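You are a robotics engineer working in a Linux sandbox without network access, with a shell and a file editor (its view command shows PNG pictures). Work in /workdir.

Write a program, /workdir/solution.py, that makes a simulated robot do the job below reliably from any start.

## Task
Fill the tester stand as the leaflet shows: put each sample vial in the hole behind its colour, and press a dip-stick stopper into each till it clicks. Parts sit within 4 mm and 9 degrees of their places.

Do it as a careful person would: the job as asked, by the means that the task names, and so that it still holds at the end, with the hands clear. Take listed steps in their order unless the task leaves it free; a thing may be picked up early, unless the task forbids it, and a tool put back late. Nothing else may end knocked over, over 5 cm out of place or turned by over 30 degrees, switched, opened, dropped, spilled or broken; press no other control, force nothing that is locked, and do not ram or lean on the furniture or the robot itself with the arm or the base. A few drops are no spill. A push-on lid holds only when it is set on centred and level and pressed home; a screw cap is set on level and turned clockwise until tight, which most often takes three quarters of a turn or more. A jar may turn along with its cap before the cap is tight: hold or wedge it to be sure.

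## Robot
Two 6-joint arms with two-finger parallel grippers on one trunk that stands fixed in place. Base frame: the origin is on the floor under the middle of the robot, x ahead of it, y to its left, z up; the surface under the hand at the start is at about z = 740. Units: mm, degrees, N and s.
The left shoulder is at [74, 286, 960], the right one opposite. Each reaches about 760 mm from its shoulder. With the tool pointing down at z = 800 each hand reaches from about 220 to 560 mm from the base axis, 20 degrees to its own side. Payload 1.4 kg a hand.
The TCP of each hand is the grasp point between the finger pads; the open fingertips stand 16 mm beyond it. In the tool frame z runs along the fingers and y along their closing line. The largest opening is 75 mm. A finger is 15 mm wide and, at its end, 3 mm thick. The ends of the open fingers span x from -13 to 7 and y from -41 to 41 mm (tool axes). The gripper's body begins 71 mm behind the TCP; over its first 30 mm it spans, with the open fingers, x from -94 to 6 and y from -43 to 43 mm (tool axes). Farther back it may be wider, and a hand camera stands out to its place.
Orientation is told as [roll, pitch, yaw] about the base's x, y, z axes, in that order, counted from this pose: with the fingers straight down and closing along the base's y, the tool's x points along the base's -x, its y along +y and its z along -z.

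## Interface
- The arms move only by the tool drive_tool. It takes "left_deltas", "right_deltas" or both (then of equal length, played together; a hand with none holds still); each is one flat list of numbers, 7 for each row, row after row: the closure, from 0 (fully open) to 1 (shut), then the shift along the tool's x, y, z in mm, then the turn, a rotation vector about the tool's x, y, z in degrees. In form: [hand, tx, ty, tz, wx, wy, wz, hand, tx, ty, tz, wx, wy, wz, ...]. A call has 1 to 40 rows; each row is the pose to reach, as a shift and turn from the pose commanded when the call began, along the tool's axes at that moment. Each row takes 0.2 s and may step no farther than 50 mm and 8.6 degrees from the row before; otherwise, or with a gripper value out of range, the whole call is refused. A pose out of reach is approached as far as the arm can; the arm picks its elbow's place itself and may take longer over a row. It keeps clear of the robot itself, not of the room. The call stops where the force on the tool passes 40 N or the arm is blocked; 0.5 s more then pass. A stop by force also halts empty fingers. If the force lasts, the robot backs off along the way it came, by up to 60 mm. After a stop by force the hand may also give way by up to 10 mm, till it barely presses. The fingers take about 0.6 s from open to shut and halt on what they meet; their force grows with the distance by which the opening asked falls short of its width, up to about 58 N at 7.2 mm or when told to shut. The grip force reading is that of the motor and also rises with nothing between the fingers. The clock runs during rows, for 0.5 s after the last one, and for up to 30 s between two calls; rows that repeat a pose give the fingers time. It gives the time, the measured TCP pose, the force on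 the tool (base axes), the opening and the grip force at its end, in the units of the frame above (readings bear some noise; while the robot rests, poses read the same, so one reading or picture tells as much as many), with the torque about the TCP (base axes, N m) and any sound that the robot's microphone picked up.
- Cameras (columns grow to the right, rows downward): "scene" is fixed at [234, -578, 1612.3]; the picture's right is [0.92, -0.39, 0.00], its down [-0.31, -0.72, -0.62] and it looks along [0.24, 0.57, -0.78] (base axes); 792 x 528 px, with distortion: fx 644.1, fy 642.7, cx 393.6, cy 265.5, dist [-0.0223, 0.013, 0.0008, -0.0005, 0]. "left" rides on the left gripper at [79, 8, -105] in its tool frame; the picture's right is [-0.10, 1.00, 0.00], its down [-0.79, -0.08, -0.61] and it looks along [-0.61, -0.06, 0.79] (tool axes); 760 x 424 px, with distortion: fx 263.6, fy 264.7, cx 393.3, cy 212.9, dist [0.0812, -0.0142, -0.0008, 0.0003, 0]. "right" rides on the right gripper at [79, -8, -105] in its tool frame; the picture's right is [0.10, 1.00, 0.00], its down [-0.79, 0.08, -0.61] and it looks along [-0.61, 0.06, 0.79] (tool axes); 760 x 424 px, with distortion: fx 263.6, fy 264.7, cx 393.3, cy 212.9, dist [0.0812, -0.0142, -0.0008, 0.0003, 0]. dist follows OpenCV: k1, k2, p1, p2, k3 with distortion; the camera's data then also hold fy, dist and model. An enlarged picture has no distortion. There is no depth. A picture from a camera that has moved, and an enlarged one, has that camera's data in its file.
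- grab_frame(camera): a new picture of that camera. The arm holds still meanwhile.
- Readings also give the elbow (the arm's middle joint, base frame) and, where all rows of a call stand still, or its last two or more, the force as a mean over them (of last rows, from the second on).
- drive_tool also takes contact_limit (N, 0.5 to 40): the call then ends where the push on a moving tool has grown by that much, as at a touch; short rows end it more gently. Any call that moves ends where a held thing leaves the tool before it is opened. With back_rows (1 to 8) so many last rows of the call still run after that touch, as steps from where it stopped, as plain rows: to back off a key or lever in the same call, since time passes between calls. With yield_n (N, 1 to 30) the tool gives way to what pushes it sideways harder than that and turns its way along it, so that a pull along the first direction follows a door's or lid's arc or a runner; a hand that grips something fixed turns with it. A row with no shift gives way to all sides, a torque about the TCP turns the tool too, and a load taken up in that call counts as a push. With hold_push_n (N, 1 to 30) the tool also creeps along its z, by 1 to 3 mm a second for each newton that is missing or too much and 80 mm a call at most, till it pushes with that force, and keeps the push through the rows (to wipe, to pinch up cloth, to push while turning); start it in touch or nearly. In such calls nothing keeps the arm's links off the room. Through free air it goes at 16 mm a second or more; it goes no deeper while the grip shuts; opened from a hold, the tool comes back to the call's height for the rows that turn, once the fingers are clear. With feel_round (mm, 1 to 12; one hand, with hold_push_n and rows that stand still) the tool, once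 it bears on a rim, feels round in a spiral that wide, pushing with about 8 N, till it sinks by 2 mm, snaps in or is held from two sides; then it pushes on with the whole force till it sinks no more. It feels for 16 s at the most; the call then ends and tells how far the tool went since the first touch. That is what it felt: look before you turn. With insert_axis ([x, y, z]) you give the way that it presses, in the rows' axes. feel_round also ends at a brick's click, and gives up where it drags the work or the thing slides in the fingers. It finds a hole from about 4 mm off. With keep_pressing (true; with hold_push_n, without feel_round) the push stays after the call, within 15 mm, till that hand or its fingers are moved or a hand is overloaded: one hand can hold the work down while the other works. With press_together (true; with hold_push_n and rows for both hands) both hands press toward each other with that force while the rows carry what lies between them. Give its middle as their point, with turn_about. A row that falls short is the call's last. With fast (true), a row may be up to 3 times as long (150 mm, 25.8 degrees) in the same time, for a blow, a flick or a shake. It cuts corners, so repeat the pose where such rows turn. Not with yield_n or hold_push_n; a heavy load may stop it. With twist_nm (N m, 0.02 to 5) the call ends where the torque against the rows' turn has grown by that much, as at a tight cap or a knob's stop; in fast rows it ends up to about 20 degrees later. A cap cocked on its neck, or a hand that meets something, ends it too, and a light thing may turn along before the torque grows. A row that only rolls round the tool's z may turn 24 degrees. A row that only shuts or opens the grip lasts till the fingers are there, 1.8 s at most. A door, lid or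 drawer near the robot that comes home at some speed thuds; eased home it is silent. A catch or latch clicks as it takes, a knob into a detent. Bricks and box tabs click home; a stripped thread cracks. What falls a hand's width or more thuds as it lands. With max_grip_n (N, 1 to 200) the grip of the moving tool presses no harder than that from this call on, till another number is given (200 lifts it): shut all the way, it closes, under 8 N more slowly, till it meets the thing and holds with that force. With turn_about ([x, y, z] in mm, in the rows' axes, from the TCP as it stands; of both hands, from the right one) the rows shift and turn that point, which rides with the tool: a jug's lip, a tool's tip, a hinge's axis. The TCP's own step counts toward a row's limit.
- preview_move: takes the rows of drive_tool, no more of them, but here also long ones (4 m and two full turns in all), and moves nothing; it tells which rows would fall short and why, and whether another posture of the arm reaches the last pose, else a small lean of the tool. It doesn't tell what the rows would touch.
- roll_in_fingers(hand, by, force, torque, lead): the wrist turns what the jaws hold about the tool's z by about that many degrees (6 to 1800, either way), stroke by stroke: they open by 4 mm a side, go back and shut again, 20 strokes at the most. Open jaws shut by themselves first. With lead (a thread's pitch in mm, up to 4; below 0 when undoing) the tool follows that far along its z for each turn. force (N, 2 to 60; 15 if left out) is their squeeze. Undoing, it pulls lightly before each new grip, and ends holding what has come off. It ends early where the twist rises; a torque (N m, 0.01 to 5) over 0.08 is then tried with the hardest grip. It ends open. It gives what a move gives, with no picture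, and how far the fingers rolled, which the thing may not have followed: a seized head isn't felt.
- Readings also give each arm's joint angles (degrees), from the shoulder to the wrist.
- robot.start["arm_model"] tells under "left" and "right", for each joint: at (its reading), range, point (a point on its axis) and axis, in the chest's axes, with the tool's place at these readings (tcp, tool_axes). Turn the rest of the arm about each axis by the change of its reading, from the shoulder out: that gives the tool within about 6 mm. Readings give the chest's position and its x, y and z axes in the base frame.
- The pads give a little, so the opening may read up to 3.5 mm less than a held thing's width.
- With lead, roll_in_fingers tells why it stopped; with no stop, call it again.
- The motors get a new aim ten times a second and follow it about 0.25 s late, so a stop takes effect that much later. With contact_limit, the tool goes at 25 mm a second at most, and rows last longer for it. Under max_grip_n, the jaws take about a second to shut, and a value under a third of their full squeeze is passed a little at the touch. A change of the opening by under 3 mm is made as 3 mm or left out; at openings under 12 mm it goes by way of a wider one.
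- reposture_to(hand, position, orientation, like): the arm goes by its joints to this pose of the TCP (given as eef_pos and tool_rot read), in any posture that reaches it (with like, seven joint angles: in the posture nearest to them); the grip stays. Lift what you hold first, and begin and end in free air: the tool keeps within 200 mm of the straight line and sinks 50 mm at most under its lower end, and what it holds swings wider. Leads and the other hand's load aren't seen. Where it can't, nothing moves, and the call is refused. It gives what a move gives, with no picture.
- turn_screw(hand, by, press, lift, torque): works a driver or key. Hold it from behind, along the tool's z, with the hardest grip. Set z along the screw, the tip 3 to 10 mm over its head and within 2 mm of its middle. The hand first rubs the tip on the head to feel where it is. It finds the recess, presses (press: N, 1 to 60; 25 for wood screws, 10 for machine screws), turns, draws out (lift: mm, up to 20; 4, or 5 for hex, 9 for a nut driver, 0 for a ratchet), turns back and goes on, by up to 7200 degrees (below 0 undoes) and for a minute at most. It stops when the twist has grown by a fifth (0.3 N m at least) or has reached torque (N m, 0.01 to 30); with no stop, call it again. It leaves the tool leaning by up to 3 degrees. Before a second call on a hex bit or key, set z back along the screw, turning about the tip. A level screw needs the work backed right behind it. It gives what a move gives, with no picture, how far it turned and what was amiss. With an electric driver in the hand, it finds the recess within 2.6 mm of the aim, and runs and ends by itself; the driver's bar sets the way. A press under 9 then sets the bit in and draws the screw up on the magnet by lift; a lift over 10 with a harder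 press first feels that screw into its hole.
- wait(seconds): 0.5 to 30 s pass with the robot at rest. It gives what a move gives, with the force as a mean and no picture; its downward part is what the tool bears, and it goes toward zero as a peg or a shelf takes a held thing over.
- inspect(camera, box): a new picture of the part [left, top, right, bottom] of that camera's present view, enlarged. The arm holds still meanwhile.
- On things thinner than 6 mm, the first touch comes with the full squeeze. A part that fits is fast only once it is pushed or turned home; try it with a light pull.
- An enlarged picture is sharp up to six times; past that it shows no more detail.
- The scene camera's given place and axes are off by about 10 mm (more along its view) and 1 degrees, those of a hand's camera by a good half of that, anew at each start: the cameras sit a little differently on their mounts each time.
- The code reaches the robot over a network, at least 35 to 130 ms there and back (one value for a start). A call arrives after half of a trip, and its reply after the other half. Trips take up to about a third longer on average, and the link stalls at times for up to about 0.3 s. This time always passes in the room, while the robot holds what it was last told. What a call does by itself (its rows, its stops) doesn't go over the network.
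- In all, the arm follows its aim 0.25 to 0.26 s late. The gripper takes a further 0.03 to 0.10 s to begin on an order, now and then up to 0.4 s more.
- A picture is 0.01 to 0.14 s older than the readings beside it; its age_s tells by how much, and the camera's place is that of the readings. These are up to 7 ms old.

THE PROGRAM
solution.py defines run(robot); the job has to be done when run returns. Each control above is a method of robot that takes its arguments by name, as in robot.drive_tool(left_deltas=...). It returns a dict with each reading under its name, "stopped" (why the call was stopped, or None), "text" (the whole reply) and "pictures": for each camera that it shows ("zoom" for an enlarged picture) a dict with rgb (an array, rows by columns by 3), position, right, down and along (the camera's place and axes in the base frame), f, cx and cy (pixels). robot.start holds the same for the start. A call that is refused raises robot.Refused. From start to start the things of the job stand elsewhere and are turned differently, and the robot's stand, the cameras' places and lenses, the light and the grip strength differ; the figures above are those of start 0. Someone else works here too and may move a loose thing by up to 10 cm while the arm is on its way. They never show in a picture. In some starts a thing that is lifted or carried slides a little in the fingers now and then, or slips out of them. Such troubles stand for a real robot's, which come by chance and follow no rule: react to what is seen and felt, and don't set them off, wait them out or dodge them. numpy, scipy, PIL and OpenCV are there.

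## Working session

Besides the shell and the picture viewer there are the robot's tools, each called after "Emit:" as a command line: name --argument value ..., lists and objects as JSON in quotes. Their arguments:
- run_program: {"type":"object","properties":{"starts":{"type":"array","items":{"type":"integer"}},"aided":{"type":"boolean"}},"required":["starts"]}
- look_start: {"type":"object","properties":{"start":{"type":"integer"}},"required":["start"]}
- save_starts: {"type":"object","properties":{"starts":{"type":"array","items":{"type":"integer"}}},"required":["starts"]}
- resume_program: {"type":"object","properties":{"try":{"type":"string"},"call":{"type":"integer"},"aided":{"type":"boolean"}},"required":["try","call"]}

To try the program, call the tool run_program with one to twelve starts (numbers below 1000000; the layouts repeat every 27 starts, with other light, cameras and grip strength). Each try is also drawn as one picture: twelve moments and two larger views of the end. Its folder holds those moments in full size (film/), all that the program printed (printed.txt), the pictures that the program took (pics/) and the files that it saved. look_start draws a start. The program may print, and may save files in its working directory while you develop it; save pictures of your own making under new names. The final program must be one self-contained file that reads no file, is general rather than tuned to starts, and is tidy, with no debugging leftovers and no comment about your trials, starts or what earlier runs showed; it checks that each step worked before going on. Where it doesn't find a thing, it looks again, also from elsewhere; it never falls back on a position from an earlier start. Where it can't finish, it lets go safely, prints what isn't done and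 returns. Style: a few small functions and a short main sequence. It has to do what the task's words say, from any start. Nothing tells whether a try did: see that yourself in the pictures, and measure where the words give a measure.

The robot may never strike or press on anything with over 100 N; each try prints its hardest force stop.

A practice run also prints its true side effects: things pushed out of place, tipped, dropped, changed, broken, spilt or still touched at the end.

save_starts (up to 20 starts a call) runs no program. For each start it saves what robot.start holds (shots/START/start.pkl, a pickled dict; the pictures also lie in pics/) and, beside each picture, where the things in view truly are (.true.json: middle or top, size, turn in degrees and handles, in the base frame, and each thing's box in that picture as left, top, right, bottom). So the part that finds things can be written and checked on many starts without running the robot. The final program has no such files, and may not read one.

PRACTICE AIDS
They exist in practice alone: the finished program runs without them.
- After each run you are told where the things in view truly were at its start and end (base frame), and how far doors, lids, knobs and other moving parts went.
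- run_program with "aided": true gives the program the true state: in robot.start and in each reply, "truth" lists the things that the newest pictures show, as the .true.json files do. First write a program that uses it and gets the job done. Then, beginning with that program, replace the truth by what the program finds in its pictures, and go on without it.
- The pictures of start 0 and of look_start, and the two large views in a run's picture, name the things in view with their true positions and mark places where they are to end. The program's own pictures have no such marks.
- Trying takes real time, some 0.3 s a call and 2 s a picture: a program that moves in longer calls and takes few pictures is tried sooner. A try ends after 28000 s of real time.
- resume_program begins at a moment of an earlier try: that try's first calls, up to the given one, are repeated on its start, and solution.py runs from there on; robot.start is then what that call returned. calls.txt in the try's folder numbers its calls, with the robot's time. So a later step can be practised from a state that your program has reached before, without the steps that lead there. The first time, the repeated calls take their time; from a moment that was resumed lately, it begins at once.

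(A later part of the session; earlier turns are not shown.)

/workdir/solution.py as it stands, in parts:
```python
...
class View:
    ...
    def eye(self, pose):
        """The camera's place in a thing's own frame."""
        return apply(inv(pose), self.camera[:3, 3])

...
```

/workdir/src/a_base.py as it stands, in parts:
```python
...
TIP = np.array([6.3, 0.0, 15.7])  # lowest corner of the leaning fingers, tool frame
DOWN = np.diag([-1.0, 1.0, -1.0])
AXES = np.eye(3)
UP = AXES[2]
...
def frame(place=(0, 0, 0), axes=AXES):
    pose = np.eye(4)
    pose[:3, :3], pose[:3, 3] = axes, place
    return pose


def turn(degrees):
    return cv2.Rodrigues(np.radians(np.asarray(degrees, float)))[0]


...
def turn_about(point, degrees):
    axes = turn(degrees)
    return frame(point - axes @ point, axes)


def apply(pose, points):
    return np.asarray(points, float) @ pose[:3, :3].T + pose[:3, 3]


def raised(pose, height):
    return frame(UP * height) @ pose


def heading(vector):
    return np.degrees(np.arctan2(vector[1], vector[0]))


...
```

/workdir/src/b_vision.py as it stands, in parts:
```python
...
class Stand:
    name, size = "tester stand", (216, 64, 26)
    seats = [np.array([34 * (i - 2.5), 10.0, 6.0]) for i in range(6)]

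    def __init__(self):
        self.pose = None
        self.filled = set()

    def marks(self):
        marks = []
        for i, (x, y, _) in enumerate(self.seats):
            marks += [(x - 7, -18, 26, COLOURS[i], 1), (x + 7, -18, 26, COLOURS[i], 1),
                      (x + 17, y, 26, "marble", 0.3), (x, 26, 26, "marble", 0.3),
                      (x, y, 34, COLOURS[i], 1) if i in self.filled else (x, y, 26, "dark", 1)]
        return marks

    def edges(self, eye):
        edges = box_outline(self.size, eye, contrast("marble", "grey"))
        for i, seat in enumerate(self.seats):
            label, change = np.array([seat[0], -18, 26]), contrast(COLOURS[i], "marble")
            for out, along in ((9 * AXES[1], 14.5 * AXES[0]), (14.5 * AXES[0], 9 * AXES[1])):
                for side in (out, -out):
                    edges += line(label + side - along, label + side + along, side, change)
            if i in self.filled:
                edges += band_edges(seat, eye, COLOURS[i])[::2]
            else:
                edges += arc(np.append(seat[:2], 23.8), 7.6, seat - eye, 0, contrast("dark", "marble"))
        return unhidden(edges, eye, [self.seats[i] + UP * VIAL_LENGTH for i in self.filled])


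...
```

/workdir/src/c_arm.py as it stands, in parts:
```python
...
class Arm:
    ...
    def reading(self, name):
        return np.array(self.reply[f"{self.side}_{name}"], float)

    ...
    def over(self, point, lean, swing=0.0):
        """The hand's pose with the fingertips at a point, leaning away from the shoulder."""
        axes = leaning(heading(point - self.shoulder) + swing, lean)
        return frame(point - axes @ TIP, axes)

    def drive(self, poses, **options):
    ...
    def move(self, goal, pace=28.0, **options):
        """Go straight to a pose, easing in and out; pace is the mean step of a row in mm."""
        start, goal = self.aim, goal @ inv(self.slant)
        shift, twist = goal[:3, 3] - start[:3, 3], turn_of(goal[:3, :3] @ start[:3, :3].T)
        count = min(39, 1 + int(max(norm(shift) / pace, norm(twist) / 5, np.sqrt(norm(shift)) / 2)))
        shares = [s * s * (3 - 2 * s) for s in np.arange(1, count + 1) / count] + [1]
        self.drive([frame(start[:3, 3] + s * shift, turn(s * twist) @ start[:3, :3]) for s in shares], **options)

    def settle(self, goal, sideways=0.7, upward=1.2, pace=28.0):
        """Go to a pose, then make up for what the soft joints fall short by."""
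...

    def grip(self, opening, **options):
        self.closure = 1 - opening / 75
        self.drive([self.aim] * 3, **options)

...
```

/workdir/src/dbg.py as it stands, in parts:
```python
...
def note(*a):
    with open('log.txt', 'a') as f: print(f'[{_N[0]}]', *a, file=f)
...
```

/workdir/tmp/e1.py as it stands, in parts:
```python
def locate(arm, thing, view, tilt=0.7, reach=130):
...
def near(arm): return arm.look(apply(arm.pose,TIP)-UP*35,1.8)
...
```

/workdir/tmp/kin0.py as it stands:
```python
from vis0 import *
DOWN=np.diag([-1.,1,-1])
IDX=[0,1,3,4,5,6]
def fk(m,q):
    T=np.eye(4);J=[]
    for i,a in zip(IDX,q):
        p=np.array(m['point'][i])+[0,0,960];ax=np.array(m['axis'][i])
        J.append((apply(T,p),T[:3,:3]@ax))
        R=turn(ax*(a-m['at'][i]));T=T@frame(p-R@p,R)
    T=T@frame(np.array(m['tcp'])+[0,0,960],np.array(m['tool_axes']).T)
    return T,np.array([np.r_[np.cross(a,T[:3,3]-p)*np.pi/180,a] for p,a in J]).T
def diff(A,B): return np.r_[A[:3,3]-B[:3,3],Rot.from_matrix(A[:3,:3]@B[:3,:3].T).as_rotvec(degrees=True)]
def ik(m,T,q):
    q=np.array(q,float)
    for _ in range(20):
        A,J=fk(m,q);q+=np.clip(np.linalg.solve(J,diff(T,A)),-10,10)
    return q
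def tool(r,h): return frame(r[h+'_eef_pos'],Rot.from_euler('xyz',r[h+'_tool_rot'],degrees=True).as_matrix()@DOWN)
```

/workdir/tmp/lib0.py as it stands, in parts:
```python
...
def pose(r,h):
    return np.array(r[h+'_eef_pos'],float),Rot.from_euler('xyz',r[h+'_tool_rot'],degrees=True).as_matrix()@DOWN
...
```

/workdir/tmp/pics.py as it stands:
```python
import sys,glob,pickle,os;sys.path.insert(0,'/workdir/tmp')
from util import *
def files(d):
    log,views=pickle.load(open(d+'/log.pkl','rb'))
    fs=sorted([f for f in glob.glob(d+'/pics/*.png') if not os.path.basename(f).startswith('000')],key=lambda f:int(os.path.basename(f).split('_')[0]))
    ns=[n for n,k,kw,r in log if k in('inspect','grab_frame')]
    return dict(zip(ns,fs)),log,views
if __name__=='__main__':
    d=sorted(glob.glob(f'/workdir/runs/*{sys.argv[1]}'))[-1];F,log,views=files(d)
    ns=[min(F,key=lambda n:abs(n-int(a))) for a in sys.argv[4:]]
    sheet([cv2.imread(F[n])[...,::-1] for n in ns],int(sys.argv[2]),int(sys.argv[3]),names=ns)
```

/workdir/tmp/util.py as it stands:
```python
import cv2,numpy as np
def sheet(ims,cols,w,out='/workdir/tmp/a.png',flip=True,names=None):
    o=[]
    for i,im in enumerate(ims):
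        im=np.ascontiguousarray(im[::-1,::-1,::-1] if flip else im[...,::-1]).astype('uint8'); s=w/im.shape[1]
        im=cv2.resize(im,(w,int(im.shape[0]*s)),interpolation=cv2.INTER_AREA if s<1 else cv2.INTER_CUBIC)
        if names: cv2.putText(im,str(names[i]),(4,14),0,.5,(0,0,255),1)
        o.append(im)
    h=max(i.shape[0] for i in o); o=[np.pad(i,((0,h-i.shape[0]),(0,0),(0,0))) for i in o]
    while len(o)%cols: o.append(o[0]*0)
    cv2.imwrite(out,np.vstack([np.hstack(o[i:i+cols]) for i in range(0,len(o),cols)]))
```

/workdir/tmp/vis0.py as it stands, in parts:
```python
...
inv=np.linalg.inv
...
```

View /workdir/tmp/a.png

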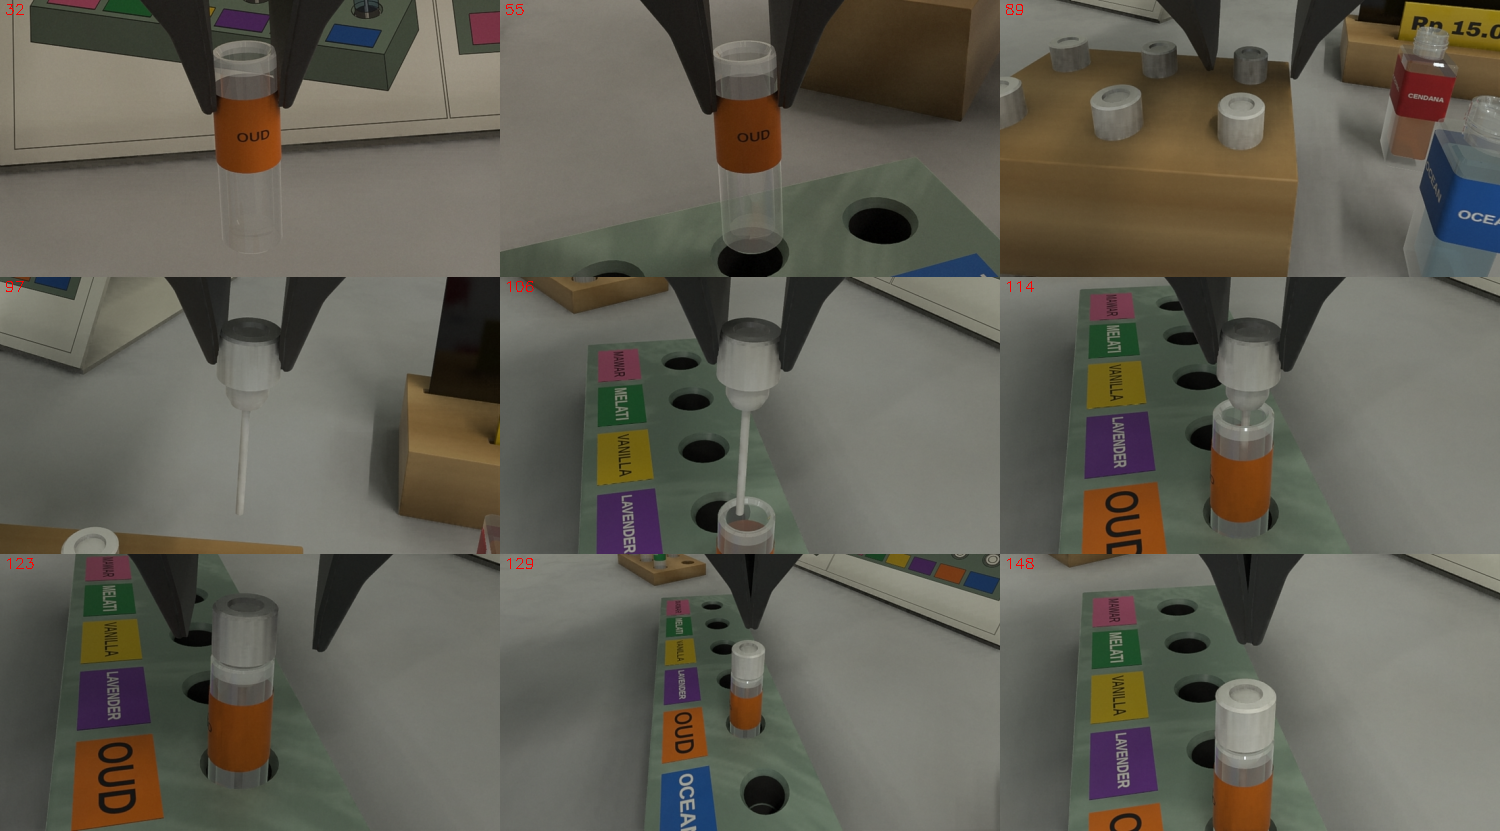

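```bash
cd /workdir; cat > tmp/stiff.py <<'E'
import sys,pickle;sys.path.insert(0,'tmp')
from kin0 import *
d,s=sys.argv[1],sys.argv[2]
log,_=pickle.load(open(d+'/log.pkl','rb'));st=pickle.load(open(f'shots/{s}/start.pkl','rb'))
h='right';m=st['arm_model'][h];aim=tool(st,h);D=[];Tq=[]
for n,k,kw,r in log:
    if h+'_deltas' in kw:
        row=kw[h+'_deltas'][-7:];aim=aim@frame(row[1:4],turn(row[4:]))
        q=np.array(r[h+'_joint angles'])[IDX];dq=ik(m,aim,q)-ik(m,tool(r,h),q);J=fk(m,q)[1]
        tau=J[:3].T@r[h+'_force']*180/np.pi/1000+J[3:].T@r[h+'_torque']
        D.append(dq);Tq.append(tau)
        if 131<n<146: print(n,dq,-tau)
D=np.radians(D);Tq=-np.array(Tq)
for j in range(6): print(j,np.polyfit(D[:,j],Tq[:,j],1),np.corrcoef(D[:,j],Tq[:,j])[0,1].round(2),np.degrees(D[:,j].std()).round(2))
E
python3 tmp/stiff.py runs/007_start22 22
```

```text
132 [ 0.02  0.28  0.35 -0.63 -0.16  0.05] [ 0.13  0.13 -0.06 -0.11 -0.02  0.03]
133 [ 0.    0.22  0.37 -0.68 -0.17  0.03] [ 0.12  0.45  0.1  -0.09 -0.02  0.01]
134 [-0.02  0.46  0.29 -0.24 -0.18  0.01] [ 0.25  0.41  0.45  0.18 -0.13  0.06]
135 [ 0.02  0.68  0.56 -0.23 -0.16  0.05] [-0.06  0.47  0.19 -0.02  0.05 -0.04]
136 [ 0.05  0.89  0.67  0.15 -0.14  0.07] [ 0.15  0.56  0.33  0.04 -0.07  0.01]
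137 [-0.06  1.03  0.81  0.37 -0.2  -0.02] [ 0.08  1.22  0.66  0.09 -0.01 -0.02]
138 [-0.01  1.07  0.92  0.92 -0.17  0.02] [ 0.18  0.73  0.42  0.16 -0.03  0.07]
139 [-0.04  0.51  0.67  0.53 -0.19 -0.01] [ 0.29  0.61  0.49  0.21 -0.1   0.04]
140 [-0.04  0.58  0.69  0.65 -0.19 -0.  ] [-0.16  0.67  0.62  0.27  0.05 -0.01]
141 [-0.    0.61  0.81  0.69 -0.17  0.03] [0.07 1.01 0.63 0.2  0.04 0.04]
142 [-0.03  0.68  0.89  0.84 -0.19  0.  ] [ 0.13  0.36  0.03 -0.04 -0.04  0.02]
143 [-0.05  0.86  0.93  0.93 -0.2  -0.01] [-0.05  1.    0.99  0.46  0.03  0.03]
144 [-0.15  0.89  0.97  1.06 -0.19 -0.01] [ 0.13  1.18  0.12 -0.12  0.    0.07]
145 [ 0.17  0.98  1.22  1.31 -0.03  0.09] [ 0.27  1.69  0.43 -0.14 -0.05 -0.04]
0 [4.06 0.04] 0.04 0.11
1 [55.23 -0.05] 0.74 0.41
2 [39.23 -0.06] 0.57 0.42
3 [-0.2  -0.01] -0.01 0.53
4 [ 2.45 -0.01] 0.09 0.15
5 [1.25 0.01] 0.05 0.08
```

```bash
cd /workdir; cat tmp/lib0.py > solution.py; cat >> solution.py <<'E'
def run(robot):
    h='right';p0,R0=pose(robot.start,h);ax=list(map(float,R0.T@[0,0,-1]))
    f=open('log.txt','w')
    for n in (6,10,15,20,25):
        r=robot.drive_tool(right_deltas=[1,0,0,0,0,0,0]*6,hold_push_n=n,insert_axis=ax,max_grip_n=200)
        p,R=pose(r,h)
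        print(n,p-p0,Rot.from_matrix(R@R0.T).as_rotvec(degrees=True),r['right_force'],r['right_joint angles'],r['right_width'],{a:b for a,b in r.items() if not a.startswith(('left','right','chest','text','truth','pict'))},file=f)
        t=robot.inspect(camera=h,box=[290,90,500,210])['truth']
        print([(a['centre'],a['tilt']) for a in t if abs(a['centre'][1]+62)<50],file=f)
E
```

```text
(no output)
```

Emit:
resume_program --try "007_start22" --call 119 --aided true

```text
start 22: the program ran to its end; ended at 127 s after 10 calls; force stops 0; side effects: tester plug is still touched; picture: runs/008_start22/film.png
truly, at the start (base frame, mm): marble tester stand middle [432.0, -15.0, 753.0], turned -124.0 degrees; pink sample vial middle [572.0, 232.0, 768.0], turned -94.0 degrees; green sample vial middle [532.0, 196.0, 768.0], turned -94.0 degrees; yellow sample vial middle [575.0, 270.0, 768.0], turned -94.0 degrees; purple sample vial middle [537.0, 272.0, 768.0], turned -94.0 degrees; orange sample vial middle [570.0, 194.0, 768.0], turned -94.0 degrees; blue sample vial middle [534.0, 234.0, 768.0], turned -94.0 degrees; dip-stick stopper middle [431.0, -205.0, 772.0], turned -81.0 degrees; dip-stick stopper middle [437.0, -242.0, 772.0], turned -81.0 degrees; dip-stick stopper middle [443.0, -280.0, 772.0], turned -81.0 degrees; dip-stick stopper middle [468.0, -199.0, 772.0], turned -81.0 degrees; dip-stick stopper middle [474.0, -236.0, 772.0], turned -81.0 degrees; dip-stick stopper middle [480.0, -274.0, 772.0], turned -81.0 degrees; yellow roll-on bottle middle [445.0, -460.0, 773.0], turned -90.0 degrees; purple roll-on bottle middle [445.0, -404.0, 773.0], turned -90.0 degrees; blue roll-on bottle middle [445.0, -348.0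, 773.0], turned -90.0 degrees
truly, at the end (base frame, mm): marble tester stand middle [437.0, -11.0, 753.0], turned -123.0 degrees; pink sample vial middle [570.0, 231.0, 768.0], turned -95.0 degrees; green sample vial middle [529.0, 197.0, 768.0], turned -95.0 degrees; yellow sample vial middle [574.0, 269.0, 768.0], turned -95.0 degrees; purple sample vial middle [536.0, 273.0, 768.0], turned -95.0 degrees; orange sample vial middle [419.0, -58.0, 771.0], turned -130.0 degrees; blue sample vial middle [532.0, 235.0, 768.0], turned -95.0 degrees; dip-stick stopper middle [421.0, -56.0, 781.0], turned -51.0 degrees; stopper block middle [455.0, -239.0, 763.0], turned -81.0 degrees; blue roll-on bottle middle [445.0, -348.0, 773.0], turned -90.0 degrees; red roll-on bottle middle [505.0, -348.0, 773.0], turned -90.0 degrees; vial block middle [551.0, 233.0, 748.0], turned -95.0 degrees; purple roll-on bottle middle [445.0, -404.0, 773.0], turned -90.0 degrees; pink roll-on bottle middle [505.0, -404.0, 773.0], turned -90.0 degrees; tester stand leaflet middle [783.0, 40.0, 873.0], turned -103.0 degrees; price card middle [590.0, -400.0, 772.0], turned -90.0 degrees
```

```bash
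cd /workdir; d=$(ls -d runs/* | tail -1); sed 's/np.float64//g' $d/log.txt
```

```text
6 [ 2.1  1.8 -0.7] [ 0.63 -1.02  0.  ] [-1.5, -1.8, 6.8] [31.3, 26.6, 0.0, 116.8, 4.6, 84.3, -0.1] 12.4 {'stopped': None, 'clock': 119.8}
[([432.0, -15.0, 753.0], 0), ([413.0, -62.0, 771.0], 4), ([414.0, -62.0, 782.0], 2)]
10 [ 2.9  2.3 -1.4] [ 0.78 -1.28  0.  ] [-3.8, -2.0, 10.2] [31.3, 26.7, 0.0, 117.0, 4.0, 84.3, -0.1] 12.4 {'stopped': None, 'clock': 121.6}
[([432.0, -15.0, 753.0], 0), ([413.0, -62.0, 771.0], 5), ([415.0, -61.0, 781.0], 2)]
15 [ 3.   2.6 -1.9] [ 0.83 -1.37  0.  ] [-5.5, -4.3, 14.5] [31.3, 26.8, 0.0, 117.1, 3.8, 84.3, -0.1] 12.4 {'stopped': None, 'clock': 123.4}
[([432.0, -15.0, 753.0], 0), ([413.0, -62.0, 771.0], 6), ([415.0, -61.0, 781.0], 2)]
20 [ 3.4  2.9 -2.6] [ 0.94 -1.54  0.  ] [-6.5, -4.9, 21.3] [31.3, 26.9, 0.0, 117.3, 3.3, 84.3, -0.1] 12.4 {'stopped': None, 'clock': 125.2}
[([432.0, -15.0, 753.0], 0), ([413.0, -62.0, 771.0], 6), ([416.0, -61.0, 781.0], 1)]
25 [ 7.9  5.9 -3.7] [ 1.78 -2.43  0.16] [-11.6, -6.7, 28.6] [31.2, 27.4, 0.0, 117.3, 1.5, 84.0, -0.1] 12.4 {'stopped': None, 'clock': 127.0}
[([418.0, -58.0, 771.0], 8), ([420.0, -57.0, 781.0], 2)]
```

```bash
cd /workdir; cat tmp/vis0.py > solution.py; tail -n +2 tmp/kin0.py >> solution.py; python3 -c "
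import pickle;print('M=',pickle.load(open('shots/22/start.pkl','rb'))['arm_model'])" >> solution.py; cp solution.py tmp/head22.py; cat >> solution.py <<'E'
def run(robot):
    h='right';m=M[h];T0=tool(robot.start,h);q0=ik(m,T0,np.array(robot.start['right_joint angles'])[IDX]);aim=T0
    f=open('log.txt','w');K=np.array([80,80,80,10,10,10.])
    J=fk(m,q0)[1];D=[];Tq=[]
    for n in (2,4,6,8,10,12,14,16,18,20,22,24,12,0):
        tau=J[:3].T@[0,0,-n]*180/np.pi/1000
        qa=q0+np.degrees(tau/K);new=fk(m,qa)[0];s=inv(aim)@new;aim=new
        r=robot.drive_tool(right_deltas=[1.,*map(float,diff(s,np.eye(4)))]*3,max_grip_n=200)
        q=ik(m,tool(r,h),q0);Jq=fk(m,q)[1]
        tau=Jq[:3].T@r[h+'_force']*180/np.pi/1000+Jq[3:].T@r[h+'_torque'];D.append(np.radians(qa-q));Tq.append(-tau)
        t=robot.inspect(camera=h,box=[330,130,450,200])['truth']
        print(n,diff(tool(r,h),T0)[:3],r['right_force'],qa-q,-tau,[l for l in r['text'].split('\n') if not any(k in l for k in('eef','_rot','_force','torque','width','joint','elbow','chest','clock'))],[(a['centre'],a['tilt']) for a in t if abs(a['centre'][1]+62)<20],file=f)
    D=np.array(D);Tq=np.array(Tq)
    for j in range(6): print(j,np.polyfit(D[:,j],Tq[:,j],1),file=f)
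E
```

```text
(no output)
```

Emit:
resume_program --try "007_start22" --call 119 --aided true

```text
start 22: the program crashed; ended at 133 s after 25 calls; force stops 0; side effects: tester plug is still touched; picture: runs/009_start22/film.png
truly, at the start (base frame, mm): marble tester stand middle [432.0, -15.0, 753.0], turned -124.0 degrees; pink sample vial middle [572.0, 232.0, 768.0], turned -94.0 degrees; green sample vial middle [532.0, 196.0, 768.0], turned -94.0 degrees; yellow sample vial middle [575.0, 270.0, 768.0], turned -94.0 degrees; purple sample vial middle [537.0, 272.0, 768.0], turned -94.0 degrees; orange sample vial middle [570.0, 194.0, 768.0], turned -94.0 degrees; blue sample vial middle [534.0, 234.0, 768.0], turned -94.0 degrees; dip-stick stopper middle [431.0, -205.0, 772.0], turned -81.0 degrees; dip-stick stopper middle [437.0, -242.0, 772.0], turned -81.0 degrees; dip-stick stopper middle [443.0, -280.0, 772.0], turned -81.0 degrees; dip-stick stopper middle [468.0, -199.0, 772.0], turned -81.0 degrees; dip-stick stopper middle [474.0, -236.0, 772.0], turned -81.0 degrees; dip-stick stopper middle [480.0, -274.0, 772.0], turned -81.0 degrees; yellow roll-on bottle middle [445.0, -460.0, 773.0], turned -90.0 degrees; purple roll-on bottle middle [445.0, -404.0, 773.0], turned -90.0 degrees; blue roll-on bottle middle [445.0, -348.0, 773.0], turned -90.0 degrees
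truly, at the end (base frame, mm): marble tester stand middle [432.0, -15.0, 753.0], turned -124.0 degrees; pink sample vial middle [570.0, 231.0, 768.0], turned -95.0 degrees; green sample vial middle [529.0, 197.0, 768.0], turned -95.0 degrees; yellow sample vial middle [574.0, 269.0, 768.0], turned -95.0 degrees; purple sample vial middle [536.0, 273.0, 768.0], turned -95.0 degrees; orange sample vial middle [413.0, -63.0, 770.0], turned -129.0 degrees; blue sample vial middle [532.0, 235.0, 768.0], turned -95.0 degrees; dip-stick stopper middle [468.0, -199.0, 772.0], turned -81.0 degrees; dip-stick stopper middle [413.0, -63.0, 780.0], turned -51.0 degrees; stopper block middle [455.0, -239.0, 763.0], turned -81.0 degrees; blue roll-on bottle middle [445.0, -348.0, 773.0], turned -90.0 degrees; red roll-on bottle middle [505.0, -348.0, 773.0], turned -90.0 degrees; vial block middle [551.0, 233.0, 748.0], turned -95.0 degrees; purple roll-on bottle middle [445.0, -404.0, 773.0], turned -90.0 degrees; pink roll-on bottle middle [505.0, -404.0, 773.0], turned -90.0 degrees; tester stand leaflet middle [783.0, 40.0, 873.0], turned -103.0 degrees
Traceback (most recent call last):
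  File "solution.py", line 161, in run
    r=robot.drive_tool(right_deltas=[1.,*map(float,diff(s,np.eye(4)))]*3,max_grip_n=200)
Refused: row 1 steps farther than a row can; nothing moved
```

```bash
cd /workdir; d=$(ls -d runs/* | tail -1); sed 's/np.float64//g' $d/log.txt
```

```text
2 [-0.5 -0.2 -0.5] [1.1, -0.1, 3.8] [-0.05  0.59  0.23  1.12  0.09  0.  ] [ 0.28  1.56  1.32  0.44 -0.08  0.03] ['left_mean force: [-0.3, -0.14, -0.51]', 'right_mean force: [0.75, 0.71, 4.35]'] [([411.0, -63.0, 771.0], 1), ([412.0, -64.0, 782.0], 1)]
4 [ 0.  -0.7 -0.9] [-0.1, 0.1, 4.8] [0.06 1.13 0.53 2.32 0.31 0.05] [-0.01  1.88  1.3   0.37  0.02 -0.04] ['left_mean force: [-0.64, -0.24, -0.28]', 'right_mean force: [-0.12, 0.55, 5.19]'] [([412.0, -63.0, 771.0], 1), ([412.0, -63.0, 781.0], 1)]
6 [ 0.5 -1.1 -1.2] [1.1, 1.3, 6.7] [0.11 1.67 0.85 3.49 0.4  0.05] [-0.2   2.84  2.43  0.86  0.14 -0.03] ['left_mean force: [-0.46, -0.65, -0.24]', 'right_mean force: [0.6, 0.34, 6.92]'] [([412.0, -63.0, 771.0], 1), ([412.0, -63.0, 781.0], 1)]
8 [ 0.4 -1.1 -1.7] [-0.1, 0.2, 9.0] [0.07 2.19 1.21 4.57 0.49 0.06] [-0.07  3.63  2.57  0.82  0.1  -0.02] ['left_mean force: [-0.47, -0.63, -0.24]', 'right_mean force: [0.29, -0.08, 9.04]'] [([412.0, -63.0, 771.0], 1), ([413.0, -63.0, 781.0], 1)]
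10 [ 0.5 -1.5 -2.2] [-0.7, -0.7, 10.9] [0.09 2.71 1.54 5.65 0.56 0.03] [ 0.13  4.2   2.68  0.72  0.03 -0.04] ['left_mean force: [-0.08, -0.07, -0.35]', 'right_mean force: [-0.12, 0.23, 10.95]'] [([412.0, -63.0, 771.0], 1), ([413.0, -63.0, 781.0], 1)]
12 [ 0.4 -1.5 -2.7] [-0.8, -0.1, 12.4] [ 0.06  3.14  2.11  6.41  0.66 -0.12] [-0.13  4.87  3.21  0.92  0.16 -0.04] ['left_mean force: [-0.19, -0.44, -0.54]', 'right_mean force: [-1.78, -1.05, 12.32]'] [([412.0, -63.0, 771.0], 1), ([413.0, -63.0, 781.0], 1)]
14 [-0.1 -1.9 -3.2] [-0.8, 1.2, 14.9] [0.06 3.79 2.21 7.69 0.83 0.01] [-0.62  5.94  4.16  1.28  0.37 -0.05] ['left_mean force: [-0.27, -0.34, -0.3]', 'right_mean force: [0.15, 0.6, 14.77]'] [([413.0, -63.0, 771.0], 1), ([413.0, -63.0, 781.0], 1)]
16 [-0.9 -2.3 -3.4] [-1.7, -0.7, 15.0] [ 0.    4.35  2.7   8.29  0.86 -0.08] [-0.12  5.76  3.55  0.93  0.18 -0.05] ['left_mean force: [-0.27, -0.25, -0.73]', 'right_mean force: [-1.39, -0.88, 16.06]'] [([413.0, -63.0, 770.0], 1), ([413.0, -63.0, 781.0], 1)]
18 [-0.5 -3.  -4.1] [0.4, 0.9, 17.6] [ 0.11  4.74  3.29  9.06  1.03 -0.11] [-0.2   7.15  5.23  1.69  0.25 -0.06] ['left_mean force: [-0.16, -0.05, -0.36]', 'right_mean force: [-0.25, 0.13, 17.91]'] [([413.0, -63.0, 770.0], 1), ([413.0, -63.0, 781.0], 1)]
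20 [-2.4 -3.4 -5.8] [0.0, 0.0, 18.7] [-0.02  5.24  3.44 10.06  1.07 -0.18] [ 0.03  7.48  5.24  1.63  0.18 -0.05] ['left_mean force: [-0.11, -0.36, -0.47]', 'right_mean force: [-0.15, 0.09, 19.12]', 'heard: snap'] [([413.0, -63.0, 770.0], 1), ([413.0, -63.0, 780.0], 1)]
22 [-3.3 -4.9 -6.9] [-1.6, -0.1, 21.1] [ 0.07  5.72  3.83 10.71  1.23 -0.06] [-0.34  8.21  5.34  1.5   0.33 -0.04] ['left_mean force: [0.11, -0.64, -0.24]', 'right_mean force: [-1.29, -0.44, 21.31]'] [([413.0, -63.0, 770.0], 1), ([413.0, -63.0, 780.0], 1)]
24 [-3.5 -5.8 -8. ] [-1.4, -0.6, 22.6] [ 0.13  6.1   4.34 11.46  1.32 -0.05] [-0.09  8.83  5.74  1.63  0.24 -0.04] ['left_mean force: [0.05, -0.19, -0.26]', 'right_mean force: [-1.27, 0.02, 22.54]'] [([413.0, -63.0, 770.0], 1), ([413.0, -63.0, 780.0], 1)]
```

```bash
cd /workdir; python3 - <<'E'
s=open('src/c_arm.py').read()
s=s.replace('''    def grip(self, opening''','''    def straining(self, pose, force):
        """The aim at which the soft joints push with a force while the hand is held at a pose."""
        model = self.robot.start["arm_model"][self.side]
        tip, chain, bend = apply(self.read, TIP), frame(self.reply["chest position"]), np.eye(4)
        for point, axis, at, angle, stiffness in zip(model["point"], model["axis"], model["at"],
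                                                     self.reading("joint angles"), STIFFNESS):
            pivot, way = apply(chain, point), chain[:3, :3] @ axis
            bend = bend @ turn_about(pivot, way * np.degrees(way @ np.cross(tip - pivot, force) / stiffness))
            chain = chain @ turn_about(np.array(point), np.multiply(axis, angle - at))
        return pose @ inv(self.read) @ bend @ self.read

    def grip(self, opening''')
open('src/c_arm.py','w').write(s)
s=open('src/a_base.py').read()
s=s.replace('''DOWN = np''','''STIFFNESS = [8e4] * 4 + [1e4] * 3  # of the joints, N mm per radian
DOWN = np''')
open('src/a_base.py','w').write(s)
s=open('src/b_vision.py').read()
s=s.replace("10.0, 6.0])","10.0, 8.0])")
open('src/b_vision.py','w').write(s)
s=open('tmp/e1.py').read()
s=s[:s.index('    lean=33')]+'''    h=1;lean=35
    top=lambda z:L.over(apply(stand.pose,stand.seats[h]+UP*(18+z))-2*turn(UP*heading(stand.pose[:3,3]-L.shoulder))[:,0],lean)
    L.closure=1
    L.move(top(70))
    for z in (25,6,5):
        locate(L,stand,near(L));L.settle(top(z))
    L.move(top(-10));near(L);note(L.pose[:3,3]-top(0)[:3,3],L.reading('force'))
    base=L.read.copy()
    for d in ([-110,-10,0],[-70,-80,0]):
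        d=np.array(d,float);F=d/norm(d)*5-UP*4
        rows=[L.straining(base,F*k/3) for k in (1,2,3)]+[L.straining(frame(d*k/20)@base,F) for k in range(1,21)]
        base=frame(d)@base
        L.drive(rows);note(L.read[:3,3]-base[:3,3],L.reading('force'))
        L.drive([L.straining(base,F*k/3) for k in (2,1,0)])
        locate(L,stand,near(L))
    L.move(raised(L.pose,60));locate(L,stand,near(L))
'''
open('tmp/e2.py','w').write(s)
E
cat src/a_base.py src/b_vision.py src/c_arm.py tmp/e2.py src/dbg.py > solution.py
```

```text
(no output)
```

Emit:
run_program --starts '[6]' --aided true

```text
start 6: the program ran to its end; ended at 47 s after 37 calls; force stops 0; side effects: none; picture: runs/010_start6/film.png
truly, at the start (base frame, mm): marble tester stand middle [678.0, 77.0, 753.0], turned -22.0 degrees; pink sample vial middle [579.0, 273.0, 768.0], turned -96.0 degrees; green sample vial middle [537.0, 239.0, 768.0], turned -96.0 degrees; yellow sample vial middle [583.0, 310.0, 768.0], turned -96.0 degrees; purple sample vial middle [545.0, 314.0, 768.0], turned -96.0 degrees; orange sample vial middle [575.0, 235.0, 768.0], turned -96.0 degrees; blue sample vial middle [541.0, 277.0, 768.0], turned -96.0 degrees; dip-stick stopper middle [519.0, -71.0, 772.0], turned -110.0 degrees; dip-stick stopper middle [506.0, -107.0, 772.0], turned -110.0 degrees; dip-stick stopper middle [493.0, -143.0, 772.0], turned -110.0 degrees; dip-stick stopper middle [554.0, -84.0, 772.0], turned -110.0 degrees; dip-stick stopper middle [542.0, -120.0, 772.0], turned -110.0 degrees; dip-stick stopper middle [529.0, -156.0, 772.0], turned -110.0 degrees; yellow roll-on bottle middle [595.0, -410.0, 773.0], turned -90.0 degrees; purple roll-on bottle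 middle [595.0, -354.0, 773.0], turned -90.0 degrees; blue roll-on bottle middle [595.0, -298.0, 773.0], turned -90.0 degrees
truly, at the end (base frame, mm): marble tester stand middle [516.0, 9.0, 753.0], turned 8.0 degrees; pink sample vial middle [579.0, 273.0, 768.0], turned -96.0 degrees; green sample vial middle [537.0, 239.0, 768.0], turned -96.0 degrees; yellow sample vial middle [583.0, 310.0, 768.0], turned -96.0 degrees; purple sample vial middle [545.0, 314.0, 768.0], turned -96.0 degrees; orange sample vial middle [575.0, 235.0, 768.0], turned -96.0 degrees; blue sample vial middle [541.0, 277.0, 768.0], turned -96.0 degrees; dip-stick stopper middle [519.0, -71.0, 772.0], turned -110.0 degrees; dip-stick stopper middle [506.0, -107.0, 772.0], turned -110.0 degrees; dip-stick stopper middle [493.0, -143.0, 772.0], turned -110.0 degrees; dip-stick stopper middle [554.0, -84.0, 772.0], turned -110.0 degrees; dip-stick stopper middle [542.0, -120.0, 772.0], turned -110.0 degrees; dip-stick stopper middle [529.0, -156.0, 772.0], turned -110.0 degrees; stopper block middle [524.0, -113.0, 763.0], turned -110.0 degrees; vial block middle [560.0, 275.0, 748.0], turned -96.0 degrees; blue roll-on bottle middle [595.0, -298.0, 773.0], turned -90.0 degrees
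```

```bash
cd /workdir; d=$(ls -d runs/* | tail -1); sed 's/np.float64//g' $d/log.txt
```

```text
[4] lens [  79.4    7.9 -103.7] False [  79.4    7.9 -103.7]
[7] False [  79.4    7.9 -103.7]
[9] tester stand [(0.83), (0.36), (0.27)] [680.2  77.9 733.4] [-0.8  1.   0. ] -22.0
[10] tester stand [(0.95), (0.24), (0.39), (0.95)] [676.5  75.1 728.8] [ 0.1 -0.5  0. ] -22.0
[11] vial block [(0.99), (0.51), (0.21)] [562.3 274.9 731.1] [-0.  -0.1  0. ] -96.6
[12] vial block [(0.92), (0.33), (0.26), (0.93)] [562.5 274.7 732.1] [-0.3 -0.1  0. ] -96.2
[14] tester stand [(0.92), (0.17), (0.14), (0.92)] [680.8  74.8 733.1] [ 0.3  0.5 -0. ] -21.5
[18] tester stand [(0.9), (0.1), (0.05), (0.9)] [679.9  74.  732.6] [ 0.   0.1 -0. ] -21.6
[22] tester stand [(0.9), (0.22), (0.07), (0.9)] [679.6  72.7 733. ] [-0.  0.  0.] -21.7
[29] [-0.6  0.5  0.5] [-7.3  3.3  4.3]
[30] [ 8.2 -8.4 -0.1] [ 9.3 -0.6  5.2]
[32] tester stand [(0.94), (0.84), (0.93), (0.05)] [585.6  66.5 733.3] [-0.1 -0.   0. ] -13.5
[33] [  2.9 -11.4   3.3] [3.3 4.4 6.1]
[35] tester stand [(0.8), (0.35), (0.15), (0.04)] [517.2   3.8 735. ] [ 0.4  0.3 -0. ] 8.1
[37] tester stand [(0.92), (0.38), (0.18), (0.92)] [517.2   4.1 734.4] [ 0.1  0.1 -0. ] 8.2
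```

```bash
cd /workdir; python3 tmp/pics.py 010_start6 3 450 4 29 32
```

```text
(no output)
```

View /workdir/tmp/a.png

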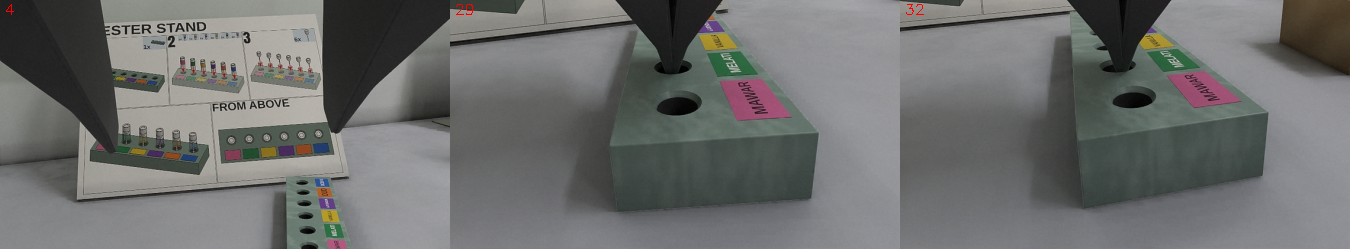

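```bash
cd /workdir; cat > tmp/track.py <<'E'
import sys,pickle;sys.path.insert(0,'tmp')
from kin0 import *
np.set_printoptions(precision=1)
for d,s,h,rng in (('007_start22',22,'left',(13,63)),('010_start6',6,'left',(13,28))):
    log,_=pickle.load(open('runs/'+d+'/log.pkl','rb'));st=pickle.load(open(f'shots/{s}/start.pkl','rb'))
    m=st['arm_model'][h];aim=tool(st,h)
    for n,k,kw,r in log:
        if h+'_deltas' in kw:
            row=kw[h+'_deltas'][-7:];old=aim;aim=aim@frame(row[1:4],turn(row[4:]));T=tool(r,h)
            q=np.array(r[h+'_joint angles'])[IDX];R=turn([0,0,q[0]])
            if rng[0]<=n<=rng[1]: print(n,'step',R@diff(aim,old)[:3],'err',R@diff(T,aim)[:3],'dq',((ik(m,T,q)-ik(m,aim,q))*100).astype(int))
E
python3 tmp/track.py
```

```text
13 step [ 179.2  106.6 -103.9] err [-1.4 -0.2  1.5] dq [  0 -40  23  19 -12 -25]
15 step [ 46.9 -64.3 -29.9] err [-1.7  0.7  2.7] dq [-12 -76  76 -24  -5  26]
16 step [ 1.2 -0.5 -1.9] err [-1.2  1.1  2.2] dq [-17 -60  62 -27 -14  13]
18 step [-2.1 -3.2 -5.6] err [-0.   1.   3.9] dq [-17 -37 -33  75 -17  16]
19 step [ 0.  -0.7 -2.7] err [-0.2  1.2  4. ] dq [-20 -42 -27  75 -18  14]
20 step [ 0.1 -0.4 -0.9] err [0.1 1.1 3.9] dq [-20 -52   6  21 -24   6]
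22 step [ -2.3   1.1 -14.4] err [0.3 0.6 3.9] dq [-14 -52   2  26 -16  20]
23 step [-0.2 -0.5 -2.8] err [1.5 0.5 4.8] dq [-13 -44 -29  41 -21  12]
24 step [-0.9 -0.  -1.4] err [1.9 0.7 4. ] dq [-14 -23 -51  52 -16  19]
25 step [-0.5 -0.2  0.1] err [0.8 0.8 2.2] dq [-15 -18 -18  23 -16  18]
26 step [ 0.6 -0.1  1.3] err [0.2 0.8 1. ] dq [-16 -15   8  -6 -17  18]
27 step [ 0.6 -0.1  1.2] err [-0.7  0.5 -0.2] dq [-12 -12  31 -21 -21  12]
29 step [-0. -0. -0.] err [0.4 0.7 1.7] dq [-17 -17  -5  10 -29   1]
31 step [-0.2  0.8 66.7] err [-2.1  0.3 -6.7] dq [ -5  53  46 -34 -10 -14]
33 step [  73.6 -293.3    0.2] err [-1.5  1.1  1.7] dq [ -8 -63  70 -29  10  -5]
35 step [ -0.5  -1.6 -27.4] err [-0.9  1.2  3.8] dq [  0 -72  39   5  41   5]
36 step [ 0.6 -0.9 -2.6] err [-1.7  1.8  2.5] dq [ -9 -55  31  27  32 -10]
37 step [ 0.7 -0.7  0.1] err [-2.5  2.1  2. ] dq [-12 -67  64   7  30 -13]
38 step [ 0.8 -0.4  0.4] err [-1.8  2.   2. ] dq [-11 -60  54   0  30 -12]
41 step [-2.   1.4 -8.5] err [0.6 0.6 3.6] dq [ -3 -47   6   2   8 -12]
42 step [-0.4 -0.4 -2.5] err [-0.3  0.8  2.5] dq [ -5 -44  19   6   7 -13]
43 step [ 0.5 -0.2 -0. ] err [-0.9  0.7  2.4] dq [ -4 -54  41  -5   2 -21]
44 step [0.6 0.  0.1] err [-1.5  1.1  2.1] dq [ -9 -64  65 -19   5 -16]
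45 step [ 0.6 -0.3  0.2] err [-1.5  2.1  1.2] dq [-20 -56  75 -36   4 -18]
46 step [ 0.2 -0.8  0.7] err [-0.   1.3  2.3] dq [-13 -49  41 -29  -1 -29]
49 step [-1.6  2.5  1.5] err [1.4 0.4 1.1] dq [ -4  -4  -5 -25  -3 -15]
50 step [-1.  -0.3 -0.7] err [-0.9  0.4 -1.5] dq [ -4   5  22 -12  -8 -25]
51 step [ 1.4 -0.1  1.6] err [-1.8  0.2 -2.2] dq [ -3  -6  59 -38  -7 -23]
52 step [1.  0.1 0.9] err [-1.4 -1.3 -0.6] dq [ 18 -19  47 -22   8 -13]
53 step [ 0.   1.1 -0.8] err [-0.9 -0.4  0.4] dq [  9 -20  23   0  13  -4]
54 step [-0.3 -0.3 -1. ] err [-0.6 -0.4  1.4] dq [  8 -23   3  23   8 -13]
57 step [-0.  0. -4.] err [ 0.7 -0.3  3.8] dq [  8 -39 -16  30  13  -4]
58 step [-0.  0. -4.] err [0.8 0.2 4.1] dq [ -1 -34 -35  55  -1 -13]
59 step [ 0.  0. -4.] err [0.7 0.4 5.2] dq [  0 -48 -40  73   8 -12]
60 step [ 0.  0. -4.] err [-0.2 -0.1  4.1] dq [  6 -50 -12  57  12  -6]
61 step [ 0.  0. -4.] err [ 0.2 -0.3  4.2] dq [  7 -56   3  27  13  -5]
62 step [ 0.  0. -4.] err [-0.1 -0.3  3.3] dq [  7 -40  -9  44  12  -5]
13 step [ 284.3   31.9 -113. ] err [-0.  -2.1  3.6] dq [ 15 -56  37 -11 -21 -17]
15 step [  1.2  -0.2 -43.9] err [ 0.8 -1.5  5.7] dq [ 13 -46 -32  52  -6 -15]
16 step [-0.6  1.  -4. ] err [ 1.6 -2.3  6.5] dq [ 22 -41 -56  62   0  -7]
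17 step [-0.7  0.9 -1.8] err [ 0.7 -2.   4.7] dq [ 20 -24 -60  78   3  -1]
19 step [  1.7  -3.2 -13.2] err [ 0.9 -1.4  6. ] dq [ 10 -47 -38  66  -6   1]
20 step [-0.6  0.9 -4.2] err [ 1.3 -1.2  7.3] dq [ 10 -58 -44  72   0   9]
21 step [-0.5  0.2 -2.2] err [ 0.7 -1.2  5.5] dq [ 10 -52 -19  51   0   9]
23 step [ 1.3 -2.3  5.8] err [-0.9 -0.5  0.4] dq [  2 -40  75 -45  -8   5]
24 step [ 0.6  0.4 -0.2] err [-0.5 -0.6  1.6] dq [  3 -60  95 -64  -7   6]
25 step [-0.1  0.2 -0.9] err [ 0.7 -0.2  3.6] dq [  0 -54  39 -24 -10   2]
26 step [-0.8 -0.2 -1.7] err [1.4 0.1 5.3] dq [ -4 -55   6  -1 -12   0]
27 step [-0.8 -0.3 -1.6] err [ 0.9 -0.2  3.8] dq [  0 -40   1   8 -10   2]
28 step [  1.1  -0.  -10.4] err [-0.2 -0.1 11. ] dq [  -2 -143   38   74  -11    1]
```

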